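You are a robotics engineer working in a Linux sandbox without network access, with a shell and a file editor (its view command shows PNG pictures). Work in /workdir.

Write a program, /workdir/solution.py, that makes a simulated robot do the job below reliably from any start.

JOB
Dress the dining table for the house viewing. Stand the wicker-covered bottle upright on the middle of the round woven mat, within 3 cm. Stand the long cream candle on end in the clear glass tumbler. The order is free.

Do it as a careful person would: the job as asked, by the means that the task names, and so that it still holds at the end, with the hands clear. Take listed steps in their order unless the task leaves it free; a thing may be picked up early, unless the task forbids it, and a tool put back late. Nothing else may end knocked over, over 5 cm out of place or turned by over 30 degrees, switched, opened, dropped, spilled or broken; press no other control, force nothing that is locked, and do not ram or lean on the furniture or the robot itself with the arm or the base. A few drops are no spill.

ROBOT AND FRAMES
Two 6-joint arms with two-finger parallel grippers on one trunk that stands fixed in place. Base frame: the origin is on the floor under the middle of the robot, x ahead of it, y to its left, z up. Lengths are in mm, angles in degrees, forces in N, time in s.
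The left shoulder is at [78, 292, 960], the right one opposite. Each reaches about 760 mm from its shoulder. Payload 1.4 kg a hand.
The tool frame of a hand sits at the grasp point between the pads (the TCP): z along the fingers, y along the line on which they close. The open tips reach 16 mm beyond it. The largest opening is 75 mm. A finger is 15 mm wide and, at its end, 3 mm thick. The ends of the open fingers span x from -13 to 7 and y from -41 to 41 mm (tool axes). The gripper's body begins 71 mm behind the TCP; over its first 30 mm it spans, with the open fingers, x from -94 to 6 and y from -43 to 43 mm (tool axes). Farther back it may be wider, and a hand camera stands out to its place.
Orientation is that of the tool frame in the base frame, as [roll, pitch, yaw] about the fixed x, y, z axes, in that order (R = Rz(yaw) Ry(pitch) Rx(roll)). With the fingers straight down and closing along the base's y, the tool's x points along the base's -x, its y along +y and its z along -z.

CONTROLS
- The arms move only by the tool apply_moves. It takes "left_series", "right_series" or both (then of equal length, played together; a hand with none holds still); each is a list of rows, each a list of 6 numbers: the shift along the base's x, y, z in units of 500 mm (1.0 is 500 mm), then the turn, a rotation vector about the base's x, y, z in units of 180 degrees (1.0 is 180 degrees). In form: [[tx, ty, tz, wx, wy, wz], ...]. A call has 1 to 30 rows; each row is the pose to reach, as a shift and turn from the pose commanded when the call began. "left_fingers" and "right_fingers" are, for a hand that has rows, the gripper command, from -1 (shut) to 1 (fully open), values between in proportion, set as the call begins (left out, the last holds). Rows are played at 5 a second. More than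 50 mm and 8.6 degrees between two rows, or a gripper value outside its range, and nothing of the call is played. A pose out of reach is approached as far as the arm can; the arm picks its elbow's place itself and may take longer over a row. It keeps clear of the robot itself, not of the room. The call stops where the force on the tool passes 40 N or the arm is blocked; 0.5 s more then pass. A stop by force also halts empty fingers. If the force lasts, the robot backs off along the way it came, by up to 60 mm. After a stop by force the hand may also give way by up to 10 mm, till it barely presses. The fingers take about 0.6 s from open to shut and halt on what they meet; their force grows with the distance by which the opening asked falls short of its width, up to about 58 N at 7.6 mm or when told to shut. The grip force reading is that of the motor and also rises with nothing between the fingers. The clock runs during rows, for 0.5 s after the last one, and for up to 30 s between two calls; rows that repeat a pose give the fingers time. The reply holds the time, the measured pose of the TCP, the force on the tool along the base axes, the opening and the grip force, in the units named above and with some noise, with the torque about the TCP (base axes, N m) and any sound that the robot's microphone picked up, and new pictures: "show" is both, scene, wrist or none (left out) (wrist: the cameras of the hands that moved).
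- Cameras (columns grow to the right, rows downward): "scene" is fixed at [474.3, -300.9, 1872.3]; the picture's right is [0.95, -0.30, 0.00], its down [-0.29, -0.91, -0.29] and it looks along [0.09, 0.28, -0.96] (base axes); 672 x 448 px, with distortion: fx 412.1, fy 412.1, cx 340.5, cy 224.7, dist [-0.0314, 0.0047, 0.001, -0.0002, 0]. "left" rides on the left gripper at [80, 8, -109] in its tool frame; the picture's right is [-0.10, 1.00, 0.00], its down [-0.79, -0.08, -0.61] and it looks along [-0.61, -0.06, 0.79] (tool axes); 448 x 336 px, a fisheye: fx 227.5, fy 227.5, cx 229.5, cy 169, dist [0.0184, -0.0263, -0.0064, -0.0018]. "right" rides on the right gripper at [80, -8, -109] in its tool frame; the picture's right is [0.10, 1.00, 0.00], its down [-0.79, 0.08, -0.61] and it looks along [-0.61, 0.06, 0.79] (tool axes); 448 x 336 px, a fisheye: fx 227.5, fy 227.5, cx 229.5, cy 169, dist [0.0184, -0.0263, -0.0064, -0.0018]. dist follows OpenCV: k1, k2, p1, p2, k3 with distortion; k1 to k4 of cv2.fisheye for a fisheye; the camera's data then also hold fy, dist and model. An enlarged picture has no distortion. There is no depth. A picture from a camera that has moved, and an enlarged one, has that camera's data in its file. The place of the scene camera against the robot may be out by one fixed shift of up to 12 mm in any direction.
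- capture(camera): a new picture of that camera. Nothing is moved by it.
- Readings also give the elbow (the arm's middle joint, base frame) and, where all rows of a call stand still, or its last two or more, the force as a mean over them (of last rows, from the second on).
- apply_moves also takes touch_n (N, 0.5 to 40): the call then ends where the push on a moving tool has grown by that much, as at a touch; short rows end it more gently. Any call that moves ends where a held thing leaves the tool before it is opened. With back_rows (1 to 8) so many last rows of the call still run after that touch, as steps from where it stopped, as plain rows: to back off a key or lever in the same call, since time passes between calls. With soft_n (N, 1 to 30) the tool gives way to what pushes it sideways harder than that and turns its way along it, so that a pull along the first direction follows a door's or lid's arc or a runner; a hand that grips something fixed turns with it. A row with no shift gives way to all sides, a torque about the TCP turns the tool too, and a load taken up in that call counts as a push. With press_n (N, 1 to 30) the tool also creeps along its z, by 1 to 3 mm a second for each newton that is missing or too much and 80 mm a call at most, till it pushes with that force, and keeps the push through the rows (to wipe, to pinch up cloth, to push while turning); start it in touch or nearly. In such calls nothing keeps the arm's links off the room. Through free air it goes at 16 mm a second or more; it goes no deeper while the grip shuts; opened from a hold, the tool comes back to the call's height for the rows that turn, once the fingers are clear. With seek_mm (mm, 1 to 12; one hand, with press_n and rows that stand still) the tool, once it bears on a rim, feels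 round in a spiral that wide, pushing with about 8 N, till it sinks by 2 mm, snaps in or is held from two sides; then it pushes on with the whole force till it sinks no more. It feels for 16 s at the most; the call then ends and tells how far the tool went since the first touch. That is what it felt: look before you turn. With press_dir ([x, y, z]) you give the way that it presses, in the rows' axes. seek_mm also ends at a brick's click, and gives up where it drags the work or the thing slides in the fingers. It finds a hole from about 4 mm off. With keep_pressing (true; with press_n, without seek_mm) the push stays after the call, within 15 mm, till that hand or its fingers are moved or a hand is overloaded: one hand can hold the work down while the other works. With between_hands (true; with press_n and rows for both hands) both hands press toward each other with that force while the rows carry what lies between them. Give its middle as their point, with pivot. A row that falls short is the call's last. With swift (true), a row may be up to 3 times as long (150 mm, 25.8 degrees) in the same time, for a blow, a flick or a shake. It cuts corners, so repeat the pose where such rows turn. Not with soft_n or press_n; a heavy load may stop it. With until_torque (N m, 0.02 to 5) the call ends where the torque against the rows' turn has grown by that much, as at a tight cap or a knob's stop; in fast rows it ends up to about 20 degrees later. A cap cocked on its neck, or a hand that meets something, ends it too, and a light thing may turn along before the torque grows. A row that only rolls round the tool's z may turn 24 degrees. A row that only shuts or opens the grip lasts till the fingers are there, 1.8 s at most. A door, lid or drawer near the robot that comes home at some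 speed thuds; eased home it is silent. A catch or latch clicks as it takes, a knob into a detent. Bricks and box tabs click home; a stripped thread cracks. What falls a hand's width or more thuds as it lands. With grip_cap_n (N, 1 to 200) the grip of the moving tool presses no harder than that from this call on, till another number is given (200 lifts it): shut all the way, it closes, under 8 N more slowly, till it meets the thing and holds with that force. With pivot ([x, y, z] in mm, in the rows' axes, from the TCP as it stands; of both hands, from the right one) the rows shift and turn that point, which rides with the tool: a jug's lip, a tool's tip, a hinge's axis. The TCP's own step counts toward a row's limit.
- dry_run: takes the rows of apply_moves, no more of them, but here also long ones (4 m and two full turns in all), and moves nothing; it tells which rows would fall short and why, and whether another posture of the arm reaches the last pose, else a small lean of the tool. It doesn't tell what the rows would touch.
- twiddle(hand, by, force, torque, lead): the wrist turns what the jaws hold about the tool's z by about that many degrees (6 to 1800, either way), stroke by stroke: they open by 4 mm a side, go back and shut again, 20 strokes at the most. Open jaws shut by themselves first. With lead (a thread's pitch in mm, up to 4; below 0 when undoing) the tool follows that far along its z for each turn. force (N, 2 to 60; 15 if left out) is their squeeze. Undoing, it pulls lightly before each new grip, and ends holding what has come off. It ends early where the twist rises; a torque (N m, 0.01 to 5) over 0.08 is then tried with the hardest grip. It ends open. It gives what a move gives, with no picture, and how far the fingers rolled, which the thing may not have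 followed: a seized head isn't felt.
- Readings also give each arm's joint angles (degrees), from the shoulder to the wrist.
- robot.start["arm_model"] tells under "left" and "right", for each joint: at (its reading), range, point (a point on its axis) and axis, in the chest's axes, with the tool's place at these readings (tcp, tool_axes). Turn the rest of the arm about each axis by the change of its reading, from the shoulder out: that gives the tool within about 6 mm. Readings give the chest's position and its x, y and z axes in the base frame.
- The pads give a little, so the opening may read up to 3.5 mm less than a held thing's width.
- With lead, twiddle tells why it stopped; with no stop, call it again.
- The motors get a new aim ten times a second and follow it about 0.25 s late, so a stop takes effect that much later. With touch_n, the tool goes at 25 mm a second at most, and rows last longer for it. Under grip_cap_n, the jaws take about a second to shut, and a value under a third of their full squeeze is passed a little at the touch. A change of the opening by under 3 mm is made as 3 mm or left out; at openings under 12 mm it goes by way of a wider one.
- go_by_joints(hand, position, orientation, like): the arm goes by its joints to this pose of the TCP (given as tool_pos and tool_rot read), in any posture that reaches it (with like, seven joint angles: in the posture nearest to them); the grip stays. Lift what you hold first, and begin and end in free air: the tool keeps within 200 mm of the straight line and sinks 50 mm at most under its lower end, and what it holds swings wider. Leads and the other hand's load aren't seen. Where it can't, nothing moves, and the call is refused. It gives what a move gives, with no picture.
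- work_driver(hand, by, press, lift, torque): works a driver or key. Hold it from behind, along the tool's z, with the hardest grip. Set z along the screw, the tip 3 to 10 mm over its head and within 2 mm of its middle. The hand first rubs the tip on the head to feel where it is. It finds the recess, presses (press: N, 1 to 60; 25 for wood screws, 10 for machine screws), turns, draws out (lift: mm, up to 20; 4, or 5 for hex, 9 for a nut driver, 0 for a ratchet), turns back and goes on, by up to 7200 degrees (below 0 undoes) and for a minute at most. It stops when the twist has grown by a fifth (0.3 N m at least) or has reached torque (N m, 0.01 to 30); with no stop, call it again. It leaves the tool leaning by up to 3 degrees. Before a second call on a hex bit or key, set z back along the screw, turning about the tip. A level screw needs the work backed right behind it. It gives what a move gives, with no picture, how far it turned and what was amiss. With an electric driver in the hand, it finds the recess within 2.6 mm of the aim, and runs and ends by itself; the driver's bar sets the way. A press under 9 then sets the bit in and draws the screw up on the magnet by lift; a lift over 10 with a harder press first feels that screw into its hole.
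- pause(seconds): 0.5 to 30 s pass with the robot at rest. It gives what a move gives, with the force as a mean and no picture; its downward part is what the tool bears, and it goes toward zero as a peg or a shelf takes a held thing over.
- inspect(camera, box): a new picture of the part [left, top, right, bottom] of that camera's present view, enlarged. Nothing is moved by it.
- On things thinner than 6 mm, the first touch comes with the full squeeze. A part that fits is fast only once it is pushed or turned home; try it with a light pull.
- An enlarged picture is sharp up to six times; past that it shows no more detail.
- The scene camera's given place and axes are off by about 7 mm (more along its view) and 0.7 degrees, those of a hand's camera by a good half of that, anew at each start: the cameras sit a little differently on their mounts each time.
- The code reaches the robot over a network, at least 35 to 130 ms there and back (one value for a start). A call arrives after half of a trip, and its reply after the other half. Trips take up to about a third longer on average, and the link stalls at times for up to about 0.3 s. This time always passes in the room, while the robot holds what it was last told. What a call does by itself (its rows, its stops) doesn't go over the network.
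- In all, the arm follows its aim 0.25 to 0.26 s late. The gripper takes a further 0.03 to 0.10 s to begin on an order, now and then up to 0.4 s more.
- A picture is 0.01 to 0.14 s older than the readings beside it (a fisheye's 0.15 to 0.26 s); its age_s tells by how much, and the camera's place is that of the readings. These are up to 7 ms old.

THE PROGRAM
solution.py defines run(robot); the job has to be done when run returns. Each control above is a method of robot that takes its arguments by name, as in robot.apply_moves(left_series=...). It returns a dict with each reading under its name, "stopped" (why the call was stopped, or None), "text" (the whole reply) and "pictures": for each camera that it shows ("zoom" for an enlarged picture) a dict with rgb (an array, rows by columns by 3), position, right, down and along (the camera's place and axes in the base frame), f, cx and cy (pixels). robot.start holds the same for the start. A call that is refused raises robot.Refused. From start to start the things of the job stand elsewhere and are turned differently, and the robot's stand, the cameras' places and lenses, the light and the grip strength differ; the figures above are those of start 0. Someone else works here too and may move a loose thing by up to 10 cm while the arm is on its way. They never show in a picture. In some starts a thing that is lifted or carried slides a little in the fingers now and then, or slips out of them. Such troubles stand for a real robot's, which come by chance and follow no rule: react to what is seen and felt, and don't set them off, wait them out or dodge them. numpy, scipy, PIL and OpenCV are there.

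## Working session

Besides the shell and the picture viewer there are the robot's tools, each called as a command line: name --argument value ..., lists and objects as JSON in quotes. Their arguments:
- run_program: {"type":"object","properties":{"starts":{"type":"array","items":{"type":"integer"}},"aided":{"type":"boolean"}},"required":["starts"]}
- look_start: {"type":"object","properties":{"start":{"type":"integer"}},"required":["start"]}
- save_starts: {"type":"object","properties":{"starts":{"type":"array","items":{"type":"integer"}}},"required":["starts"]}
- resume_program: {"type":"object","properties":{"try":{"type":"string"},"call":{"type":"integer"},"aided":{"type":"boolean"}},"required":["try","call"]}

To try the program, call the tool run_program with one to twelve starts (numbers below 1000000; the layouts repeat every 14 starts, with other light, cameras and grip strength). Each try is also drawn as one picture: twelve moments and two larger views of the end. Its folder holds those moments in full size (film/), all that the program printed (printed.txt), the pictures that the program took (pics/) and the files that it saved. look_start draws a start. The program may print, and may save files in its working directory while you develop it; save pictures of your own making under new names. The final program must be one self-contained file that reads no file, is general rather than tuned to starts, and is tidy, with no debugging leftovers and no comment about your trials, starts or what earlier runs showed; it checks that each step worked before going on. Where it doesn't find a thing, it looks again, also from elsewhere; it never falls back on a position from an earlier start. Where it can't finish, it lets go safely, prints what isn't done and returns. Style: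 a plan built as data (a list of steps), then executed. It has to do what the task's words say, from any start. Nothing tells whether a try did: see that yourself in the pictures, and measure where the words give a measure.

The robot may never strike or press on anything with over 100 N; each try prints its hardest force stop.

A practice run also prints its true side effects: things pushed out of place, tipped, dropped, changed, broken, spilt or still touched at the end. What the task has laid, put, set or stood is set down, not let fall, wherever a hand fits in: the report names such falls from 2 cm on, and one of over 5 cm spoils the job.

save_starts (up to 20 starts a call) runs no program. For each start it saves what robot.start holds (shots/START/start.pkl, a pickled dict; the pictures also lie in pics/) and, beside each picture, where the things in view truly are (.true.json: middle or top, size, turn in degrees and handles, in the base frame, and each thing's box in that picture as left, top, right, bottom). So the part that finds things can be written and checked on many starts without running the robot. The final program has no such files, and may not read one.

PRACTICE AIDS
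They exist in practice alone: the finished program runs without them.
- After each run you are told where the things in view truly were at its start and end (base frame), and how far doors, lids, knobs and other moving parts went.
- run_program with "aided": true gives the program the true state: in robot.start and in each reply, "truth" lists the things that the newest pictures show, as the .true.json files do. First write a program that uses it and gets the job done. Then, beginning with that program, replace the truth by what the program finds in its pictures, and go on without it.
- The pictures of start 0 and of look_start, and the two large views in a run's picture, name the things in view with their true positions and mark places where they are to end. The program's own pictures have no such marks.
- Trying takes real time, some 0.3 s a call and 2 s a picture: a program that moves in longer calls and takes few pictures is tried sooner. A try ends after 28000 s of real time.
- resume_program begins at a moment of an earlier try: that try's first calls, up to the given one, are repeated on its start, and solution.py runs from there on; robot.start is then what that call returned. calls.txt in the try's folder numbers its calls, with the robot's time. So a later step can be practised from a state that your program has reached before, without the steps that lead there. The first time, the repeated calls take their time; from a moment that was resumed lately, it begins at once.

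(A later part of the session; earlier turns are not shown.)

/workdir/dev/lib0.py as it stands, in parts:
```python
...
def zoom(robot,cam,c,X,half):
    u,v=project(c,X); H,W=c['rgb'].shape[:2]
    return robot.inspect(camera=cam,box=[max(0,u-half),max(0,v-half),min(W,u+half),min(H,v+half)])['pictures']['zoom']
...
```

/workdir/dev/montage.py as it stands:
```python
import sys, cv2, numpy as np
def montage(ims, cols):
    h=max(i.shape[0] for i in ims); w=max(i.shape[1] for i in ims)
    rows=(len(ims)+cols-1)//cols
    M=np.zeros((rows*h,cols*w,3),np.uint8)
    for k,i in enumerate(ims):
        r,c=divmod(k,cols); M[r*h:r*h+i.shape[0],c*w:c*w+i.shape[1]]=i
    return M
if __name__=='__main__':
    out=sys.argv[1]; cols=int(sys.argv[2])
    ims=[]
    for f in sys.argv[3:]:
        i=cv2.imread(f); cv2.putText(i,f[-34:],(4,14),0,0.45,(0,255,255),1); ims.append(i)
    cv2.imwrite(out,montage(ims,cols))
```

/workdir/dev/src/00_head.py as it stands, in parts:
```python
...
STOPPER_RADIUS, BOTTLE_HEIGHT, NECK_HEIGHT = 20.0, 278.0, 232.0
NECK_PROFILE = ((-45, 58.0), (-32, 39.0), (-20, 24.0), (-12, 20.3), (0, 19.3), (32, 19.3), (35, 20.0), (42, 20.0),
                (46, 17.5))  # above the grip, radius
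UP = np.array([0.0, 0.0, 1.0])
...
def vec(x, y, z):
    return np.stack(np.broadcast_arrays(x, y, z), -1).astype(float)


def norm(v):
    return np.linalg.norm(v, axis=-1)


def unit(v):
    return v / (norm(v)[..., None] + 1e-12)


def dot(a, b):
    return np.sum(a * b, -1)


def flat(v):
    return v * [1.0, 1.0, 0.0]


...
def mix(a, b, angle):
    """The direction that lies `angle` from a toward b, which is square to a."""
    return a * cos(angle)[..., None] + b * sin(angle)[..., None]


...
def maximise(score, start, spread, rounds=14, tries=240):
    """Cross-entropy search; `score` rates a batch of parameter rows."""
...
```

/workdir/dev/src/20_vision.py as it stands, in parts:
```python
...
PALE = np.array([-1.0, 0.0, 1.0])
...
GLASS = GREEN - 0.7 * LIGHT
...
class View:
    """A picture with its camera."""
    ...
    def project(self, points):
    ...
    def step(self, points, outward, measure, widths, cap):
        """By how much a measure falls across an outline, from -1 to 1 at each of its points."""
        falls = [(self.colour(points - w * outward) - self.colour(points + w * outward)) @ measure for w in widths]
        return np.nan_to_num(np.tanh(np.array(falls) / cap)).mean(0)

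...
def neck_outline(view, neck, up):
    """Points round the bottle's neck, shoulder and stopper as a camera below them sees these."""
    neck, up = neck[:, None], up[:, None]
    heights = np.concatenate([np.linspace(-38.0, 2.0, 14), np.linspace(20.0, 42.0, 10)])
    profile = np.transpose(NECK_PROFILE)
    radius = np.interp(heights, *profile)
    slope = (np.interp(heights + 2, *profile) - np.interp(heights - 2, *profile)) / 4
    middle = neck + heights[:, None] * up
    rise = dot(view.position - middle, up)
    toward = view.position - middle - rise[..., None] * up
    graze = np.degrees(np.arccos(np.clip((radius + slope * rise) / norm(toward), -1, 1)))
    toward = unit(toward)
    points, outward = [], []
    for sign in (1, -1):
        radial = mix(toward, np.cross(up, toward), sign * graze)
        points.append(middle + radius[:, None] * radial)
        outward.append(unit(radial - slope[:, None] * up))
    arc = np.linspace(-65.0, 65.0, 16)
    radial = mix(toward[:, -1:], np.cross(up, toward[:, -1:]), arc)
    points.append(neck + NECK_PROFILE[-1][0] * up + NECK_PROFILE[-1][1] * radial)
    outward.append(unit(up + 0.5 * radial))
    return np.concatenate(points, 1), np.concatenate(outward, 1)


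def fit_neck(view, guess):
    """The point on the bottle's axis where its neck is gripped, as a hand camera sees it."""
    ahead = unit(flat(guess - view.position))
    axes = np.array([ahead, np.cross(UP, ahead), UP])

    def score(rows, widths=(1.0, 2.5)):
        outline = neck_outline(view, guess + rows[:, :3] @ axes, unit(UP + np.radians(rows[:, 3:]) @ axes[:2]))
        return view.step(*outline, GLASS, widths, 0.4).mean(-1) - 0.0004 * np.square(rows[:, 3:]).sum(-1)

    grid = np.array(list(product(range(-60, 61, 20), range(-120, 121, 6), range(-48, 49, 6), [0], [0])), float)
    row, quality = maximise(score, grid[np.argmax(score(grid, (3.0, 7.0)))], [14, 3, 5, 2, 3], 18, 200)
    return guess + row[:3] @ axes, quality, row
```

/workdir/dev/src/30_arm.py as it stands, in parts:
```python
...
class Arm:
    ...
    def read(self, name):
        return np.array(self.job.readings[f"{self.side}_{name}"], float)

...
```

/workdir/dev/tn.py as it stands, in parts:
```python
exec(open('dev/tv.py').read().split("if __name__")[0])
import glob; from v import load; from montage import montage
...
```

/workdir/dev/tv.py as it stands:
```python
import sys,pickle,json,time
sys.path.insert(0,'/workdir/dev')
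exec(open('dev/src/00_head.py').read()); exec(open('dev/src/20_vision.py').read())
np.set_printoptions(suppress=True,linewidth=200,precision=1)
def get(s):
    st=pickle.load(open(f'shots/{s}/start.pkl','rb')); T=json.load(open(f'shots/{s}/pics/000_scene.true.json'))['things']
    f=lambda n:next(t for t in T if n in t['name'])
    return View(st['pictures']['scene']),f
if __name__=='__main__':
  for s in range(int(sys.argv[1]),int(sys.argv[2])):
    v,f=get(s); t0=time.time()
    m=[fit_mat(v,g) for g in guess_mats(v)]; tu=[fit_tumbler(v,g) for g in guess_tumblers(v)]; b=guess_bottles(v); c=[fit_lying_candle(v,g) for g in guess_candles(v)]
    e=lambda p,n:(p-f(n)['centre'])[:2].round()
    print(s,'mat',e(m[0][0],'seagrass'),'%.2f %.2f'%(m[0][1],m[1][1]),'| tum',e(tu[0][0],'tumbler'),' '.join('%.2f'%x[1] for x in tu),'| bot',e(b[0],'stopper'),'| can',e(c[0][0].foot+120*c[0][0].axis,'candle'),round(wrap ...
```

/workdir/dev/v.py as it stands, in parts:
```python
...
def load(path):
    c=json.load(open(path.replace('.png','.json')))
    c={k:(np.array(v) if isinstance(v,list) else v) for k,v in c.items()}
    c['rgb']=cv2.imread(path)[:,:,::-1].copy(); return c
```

View /workdir/dev/m1.png

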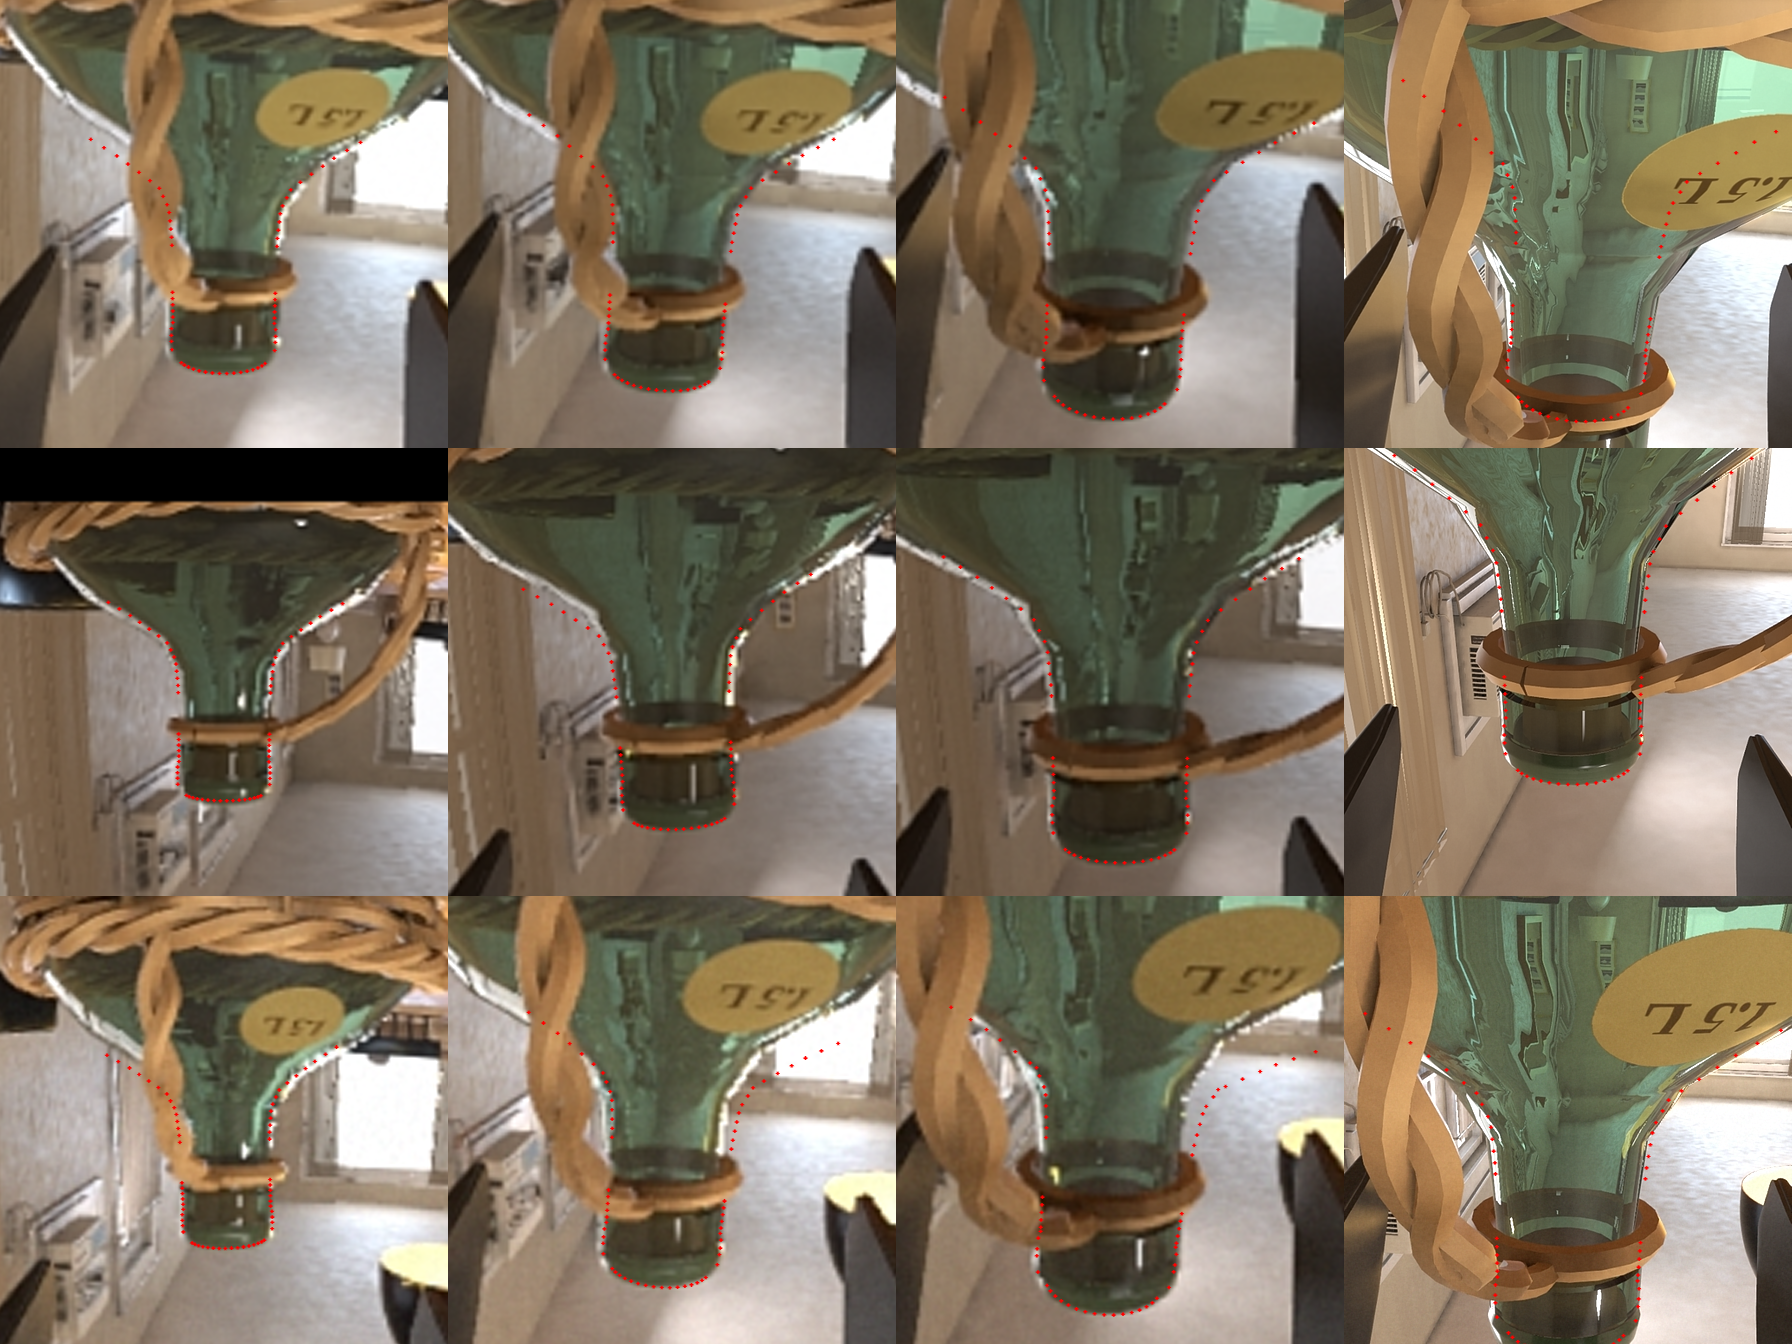

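```bash
cd /workdir; cat > dev/t.py <<'E'
exec(open('dev/tv.py').read().split("if __name__")[0])
import glob; from v import load; from montage import montage
ims=[]
for f,b in (('runs/019_start10/pics/017_zoom.png',(488,-390)),('runs/019_start62/pics/014_zoom.png',(499,-340))):
    v=View(load(f)); g=vec(*b,982); n,q,row=fit_neck(v,g)
    ahead=unit(flat(g-v.position)); up=unit(UP+np.radians(row[3])*ahead+np.radians(row[4])*np.cross(UP,ahead))
    side=unit(np.cross(up,n-v.position)); print('elev',np.degrees(np.arcsin(dot(unit(n-v.position),up))))
    S=8; h=np.arange(62,-50,-1/S)[:,None,None]; w=np.arange(-60,60,1/S)[None,:,None]
    uv=v.project(n+h*up+w*side).astype(np.float32); im=cv2.remap(v.rgb[:,:,::-1].copy(),uv,None,cv2.INTER_CUBIC)
    im=(255*(im/255)**0.7).astype(np.uint8)
    for k in range(-50,62,10):
        y=int((62-k)*S); im[y,::4]=(255,0,0); cv2.putText(im,str(k),(0,y),0,0.5,(0,0,255))
    for k in range(-50,60,10):
        x=int((k+60)*S); im[::4,x]=(255,0,0); cv2.putText(im,str(k),(x,12),0,0.5,(0,0,255))
    ims.append(im)
cv2.imwrite('dev/m1.png',montage(ims,2))
E
python3 dev/t.py
```

```text
elev 8.696061705360027Traceback (most recent call last):
  File "/workdir/dev/t.py", line 12, in <module>
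    y=int((62-k)*S); im[y,::4]=(255,0,0); cv2.putText(im,str(k),(0,y),0,0.5,(0,0,255))
                     ~~^^^^^^^
IndexError: index 896 is out of bounds for axis 0 with size 896
```

View /workdir/dev/m1.png

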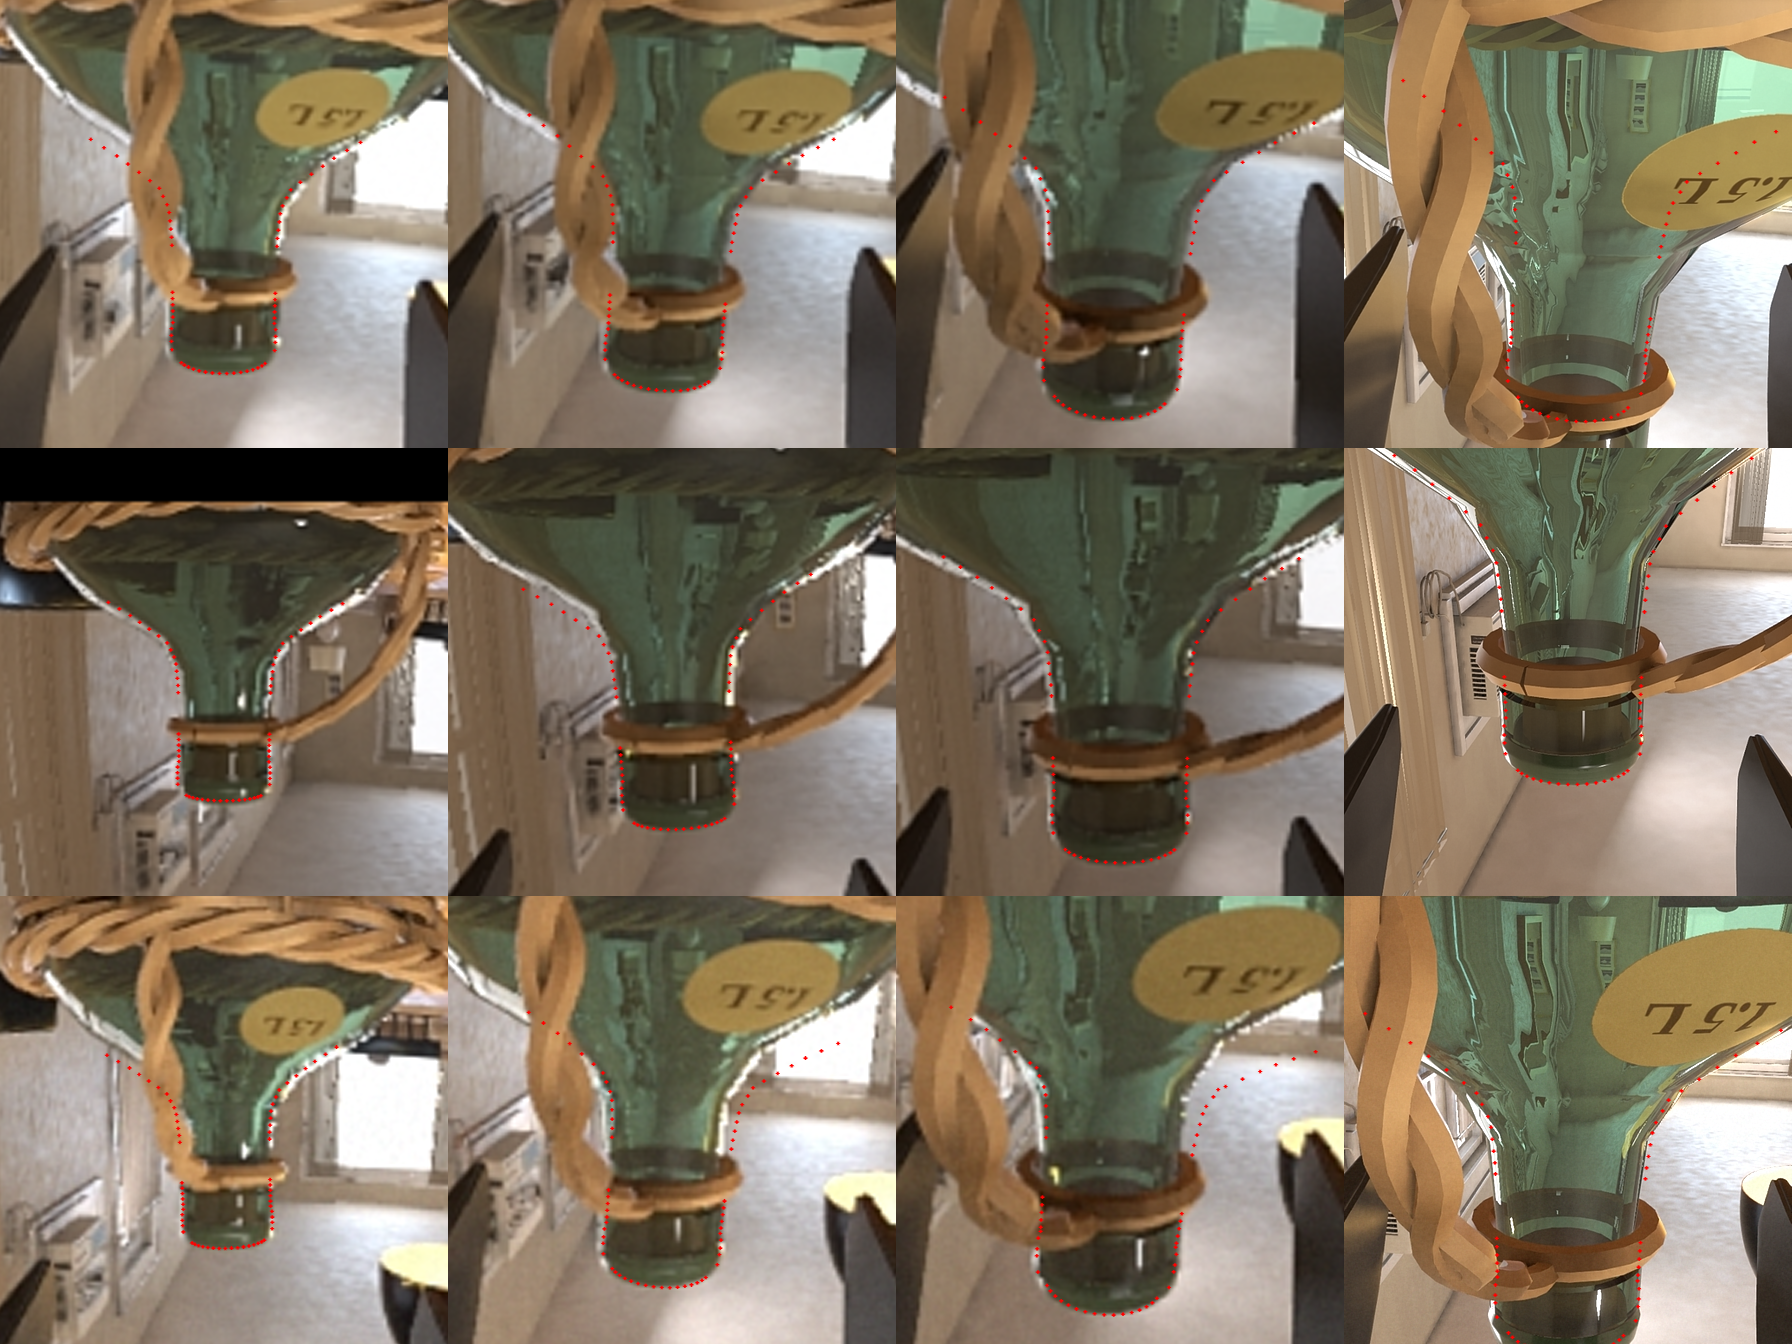

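```bash
cd /workdir; sed -i 's/for k in range(-50,62,10)/for k in range(-40,62,10)/' dev/t.py; python3 dev/t.py
```

```text
elev 8.696061705360027
elev 9.973694754218883
```

View /workdir/dev/m1.png

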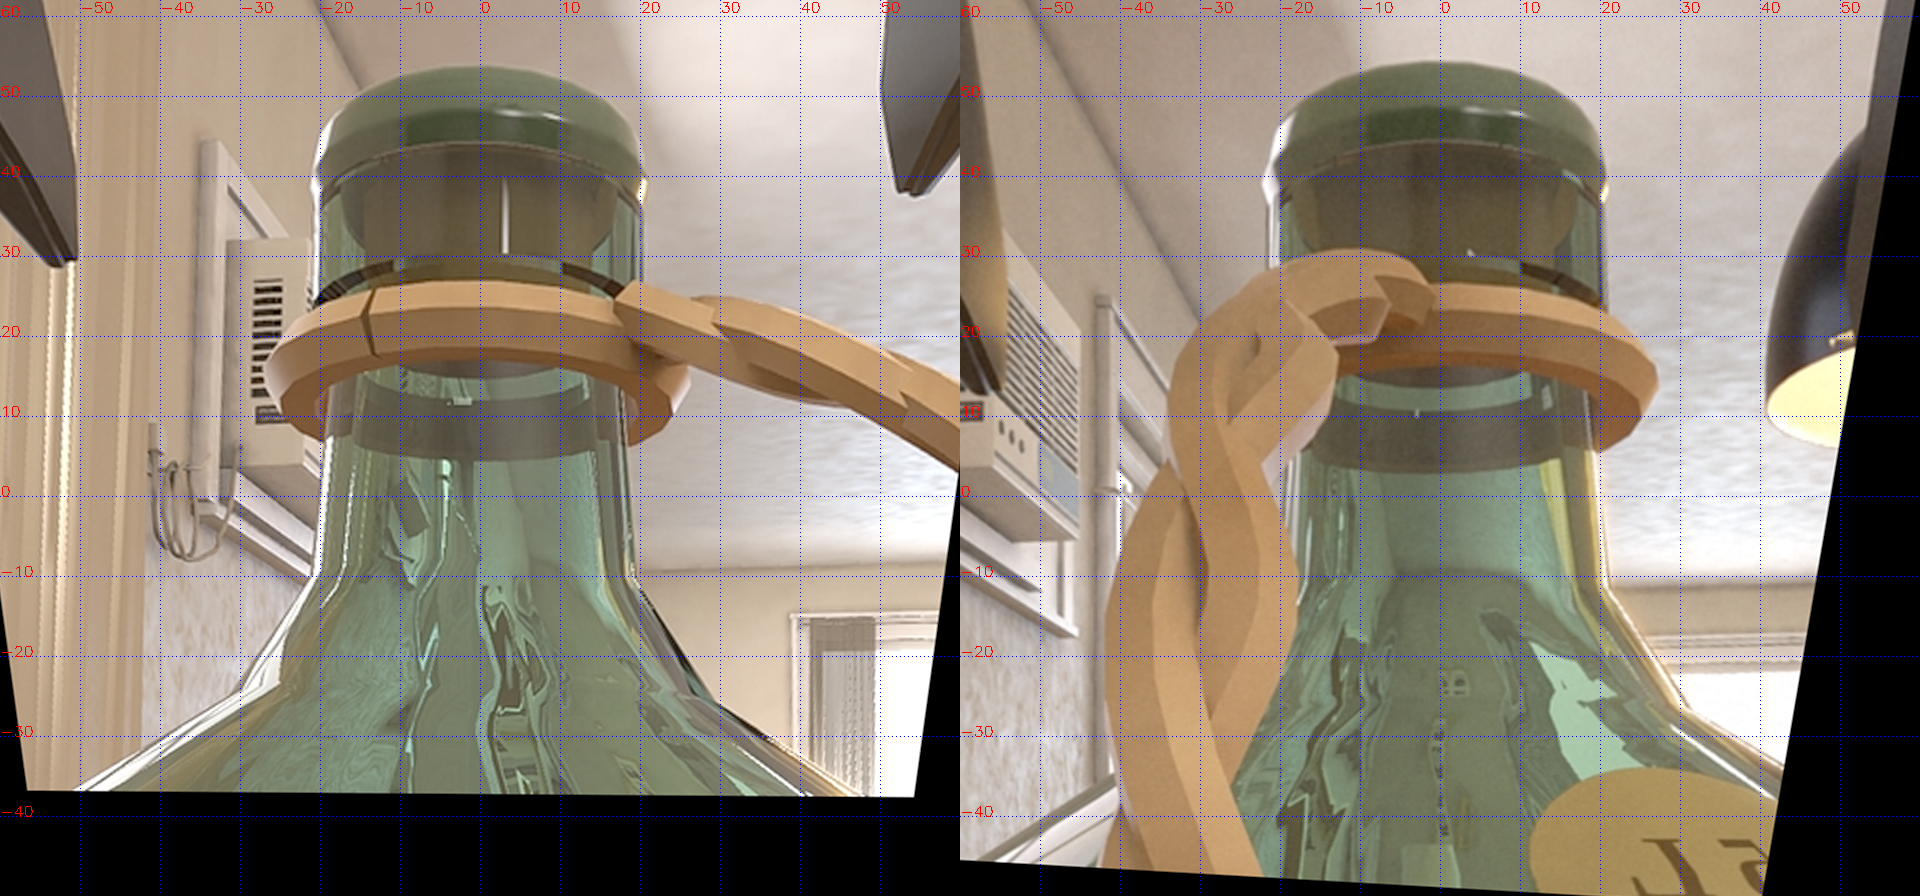

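```bash
cd /workdir; python3 - <<'E'
p='/workdir/dev/src/00_head.py'; s=open(p).read()
i=s.index('NECK_PROFILE'); j=s.index('UP =')
s=s[:i]+"""NECK_PROFILE = ((-45, 60.0), (-34, 43.0), (-23.5, 26.5), (-9.5, 18.0), (7, 16.8), (22, 18.5), (34, 18.7), (38, 19.2),
                (43.5, 17.5))  # above the grip, radius
COLLAR_RADIUS, COLLAR_CANE, COLLAR_RISE = 21.7, 3.6, 14.7

"""+s[j:]
open(p,'w').write(s)
p='/workdir/dev/src/20_vision.py'; s=open(p).read()
s=s.replace("np.linspace(-38.0, 2.0, 14), np.linspace(20.0, 42.0, 10)","np.linspace(-36.0, 4.0, 14), np.linspace(25.0, 42.0, 8)")
i=s.index('def fit_neck')
s=s[:i]+'''def collar_outline(view, neck, up):
    """Points round the near half of the wicker ring on the bottle's neck."""
    centre, up = (neck + COLLAR_RISE * up)[:, None], up[:, None]
    across = unit(np.cross(up, view.position - centre))
    toward = np.cross(across, up)
    rounds = np.concatenate([np.linspace(-105.0, -75.0, 7), np.linspace(-65.0, 65.0, 10), np.linspace(75.0, 105.0, 7),
                             np.linspace(-45.0, 45.0, 8)])
    middle = centre + COLLAR_RADIUS * mix(toward, across, rounds)
    outward = unit(np.cross(view.position - middle, mix(toward, across, rounds + 90.0)))
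    outward[:, -8:] *= -1
    return middle + COLLAR_CANE * outward, outward


def fit_neck(view, guess, widely=False):
    """The point on the bottle's axis where its neck is gripped, as a hand camera sees it."""
    ahead = unit(guess - view.position)
    across = unit(np.cross(UP, ahead))
    axes = np.array([ahead, across, np.cross(ahead, across)])

    def score(rows, widths=(0.8, 2.0)):
        pose = guess + rows[:, :3] @ axes, unit(UP + np.radians(rows[:, 3:]) @ axes[:2])
        return (0.6 * view.step(*neck_outline(view, *pose), GLASS, widths, 0.3).mean(-1)
                + 0.4 * view.step(*collar_outline(view, *pose), -PALE, widths, 0.25).mean(-1)
                - 0.0002 * np.square(rows[:, 3:]).sum(-1))

    start = np.zeros(5)
    if widely:
        grid = np.array(list(product(range(-75, 76, 25), range(-120, 121, 6), range(-60, 61, 6), [0], [0])), float)
        start = grid[np.argmax(score(grid, (4.0,)))]
    start = maximise(lambda rows: score(rows, (2.0, 4.0)), start, [12, 3, 3, 3, 3], 8)[0]
    row, quality = maximise(score, start, [6, 1, 1, 3, 2], 14)
    return guess + row[:3] @ axes, quality, unit(UP + np.radians(row[3:]) @ axes[:2])
'''
open(p,'w').write(s)
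E
cat > dev/tn.py <<'E'
exec(open('dev/tv.py').read().split("if __name__")[0])
import glob; from v import load; from montage import montage
B={1:(412,-342),10:(488,-390),0:(649,-340),62:(499,-340),11:(599,-340),31:(451,-340),9:(447,-392),83:(452,-325)}
ims=[]
for s,b in B.items():
    fs=sorted(glob.glob(f'runs/019_start{s}/pics/*right.png'))[1:]+sorted(glob.glob(f'runs/019_start{s}/pics/*zoom.png'))[1:]
    g=vec(*b,982)
    for f in fs:
        v=View(load(f));  t0=time.time(); n,q,up=fit_neck(v,n if 'zoom' in f else g,'zoom' not in f)
        print(s,f[-13:],n-g,np.degrees(up[:2]),'%.2f'%q,'dist',round(norm(n-v.position)),'%.1fs'%(time.time()-t0))
        P=np.vstack([o(v,n[None],up[None])[0][0] for o in (neck_outline,collar_outline)]); uv=v.project(P); im=v.rgb[:,:,::-1].copy()
        if 'zoom' not in f:
            c=v.project(n)-[0,5]; M=np.array([[3,0,224-3*c[0]],[0,3,224-3*c[1]]]); im=cv2.warpAffine(im,M,(448,448),flags=cv2.INTER_CUBIC); uv=(uv-c)*3+224
        for p in uv: cv2.circle(im,(int(p[0]*16),int(p[1]*16)),20,(0,0,255),-1,cv2.LINE_AA,4)
        if s in (0,10,11): ims.append(im)
cv2.imwrite('dev/m1.png',montage(ims,4))
E
python3 dev/tn.py
```

```text
1 007_right.png [-9.1 -0.3 27. ] [-4.7  4. ] 0.61 dist 231 0.5s
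1 009_right.png [-9.   1.8 30.1] [-10.1   2.1] 0.63 dist 213 0.7s
1 014_right.png [-4.2  1.2 30.8] [-13.4   2.9] 0.63 dist 184 0.6s
1 /015_zoom.png [ 3.9  2.  34. ] [-0.6  2.5] 0.52 dist 193 0.3s
10 007_right.png [ -1.9 -12.7 -21.1] [-0.7  5.5] 0.71 dist 289 0.6s
10 012_right.png [  7.6  -8.  -12.7] [-2.8  6.1] 0.68 dist 220 0.6s
10 016_right.png [11.2 -6.7 -9.9] [-4.2  5.8] 0.77 dist 185 0.6s
10 /017_zoom.png [11.1 -6.  -8.9] [-3.2  5.7] 0.76 dist 185 0.2s
0 007_right.png [ 11.9   7.6 -15.6] [-0.4 -7.4] 0.44 dist 302 0.4s
0 011_right.png [  6.3   5.8 -12.5] [-0.1 -1.6] 0.64 dist 218 0.5s
0 015_right.png [12.5  4.6 -8. ] [-4.1 -1.7] 0.65 dist 189 0.6s
0 /016_zoom.png [ 8.3  5.  -9.1] [-3.2 -0.9] 0.67 dist 185 0.3s
62 007_right.png [-2.4  3.8 -6.7] [-1.9  2.6] 0.51 dist 288 0.6s
62 011_right.png [ 5.9  2.6 -2.6] [-5.   2.2] 0.61 dist 219 0.6s
62 013_right.png [10.4  4.3 -0.5] [-7.1  2.3] 0.65 dist 189 0.6s
62 /014_zoom.png [ 7.8  5.  -1. ] [-6.3  2.4] 0.67 dist 187 0.3s
11 007_right.png [-7.  -5.9 20.4] [-2.6  5.7] 0.54 dist 286 0.6s
11 011_right.png [-3.8 -5.6 19. ] [-9.3  5.2] 0.60 dist 214 0.6s
11 014_right.png [-7.7 -4.6 15.5] [-8.7  4.1] 0.73 dist 175 0.7s
11 /015_zoom.png [-7.  -4.1 14.8] [-3.8  3.6] 0.63 dist 175 0.2s
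31 007_right.png [14.3 -1.6  6.8] [-0.9  0.3] 0.50 dist 325 0.6s
9 007_right.png [-3.9 -4.  -7.3] [ 3.5 -2.4] 0.54 dist 325 0.5s
83 007_right.png [ -3.6   7.2 -31.6] [7.8 0.9] 0.53 dist 316 0.5s
```

View /workdir/dev/m1.png

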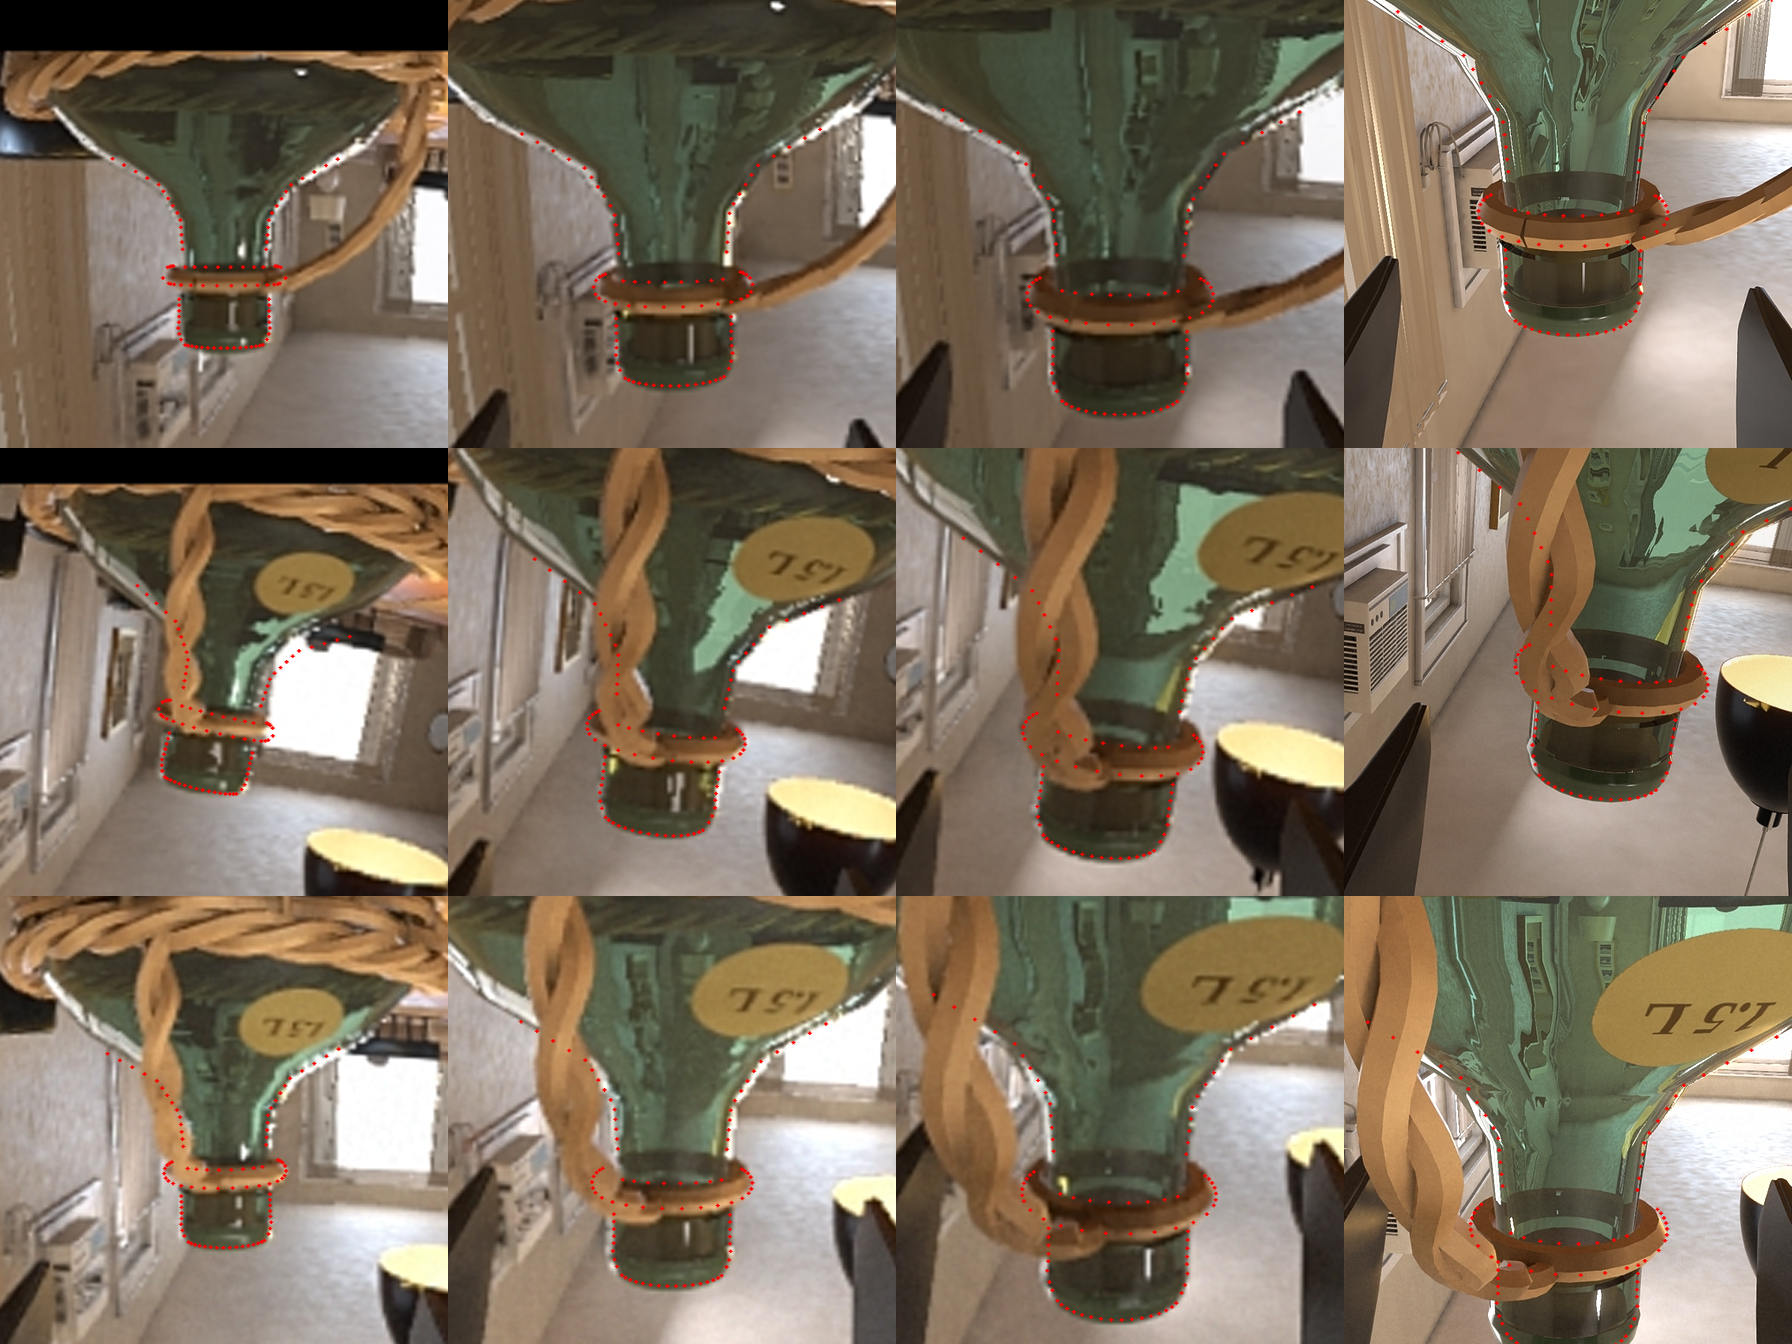

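```bash
cd /workdir; python3 dev/montage.py dev/m1.png 4 $(for s in 1 10 0 62 11 31 9 83; do ls runs/019_start$s/pics/*zoom.png | head -1; done)
```

```text
(no output)
```

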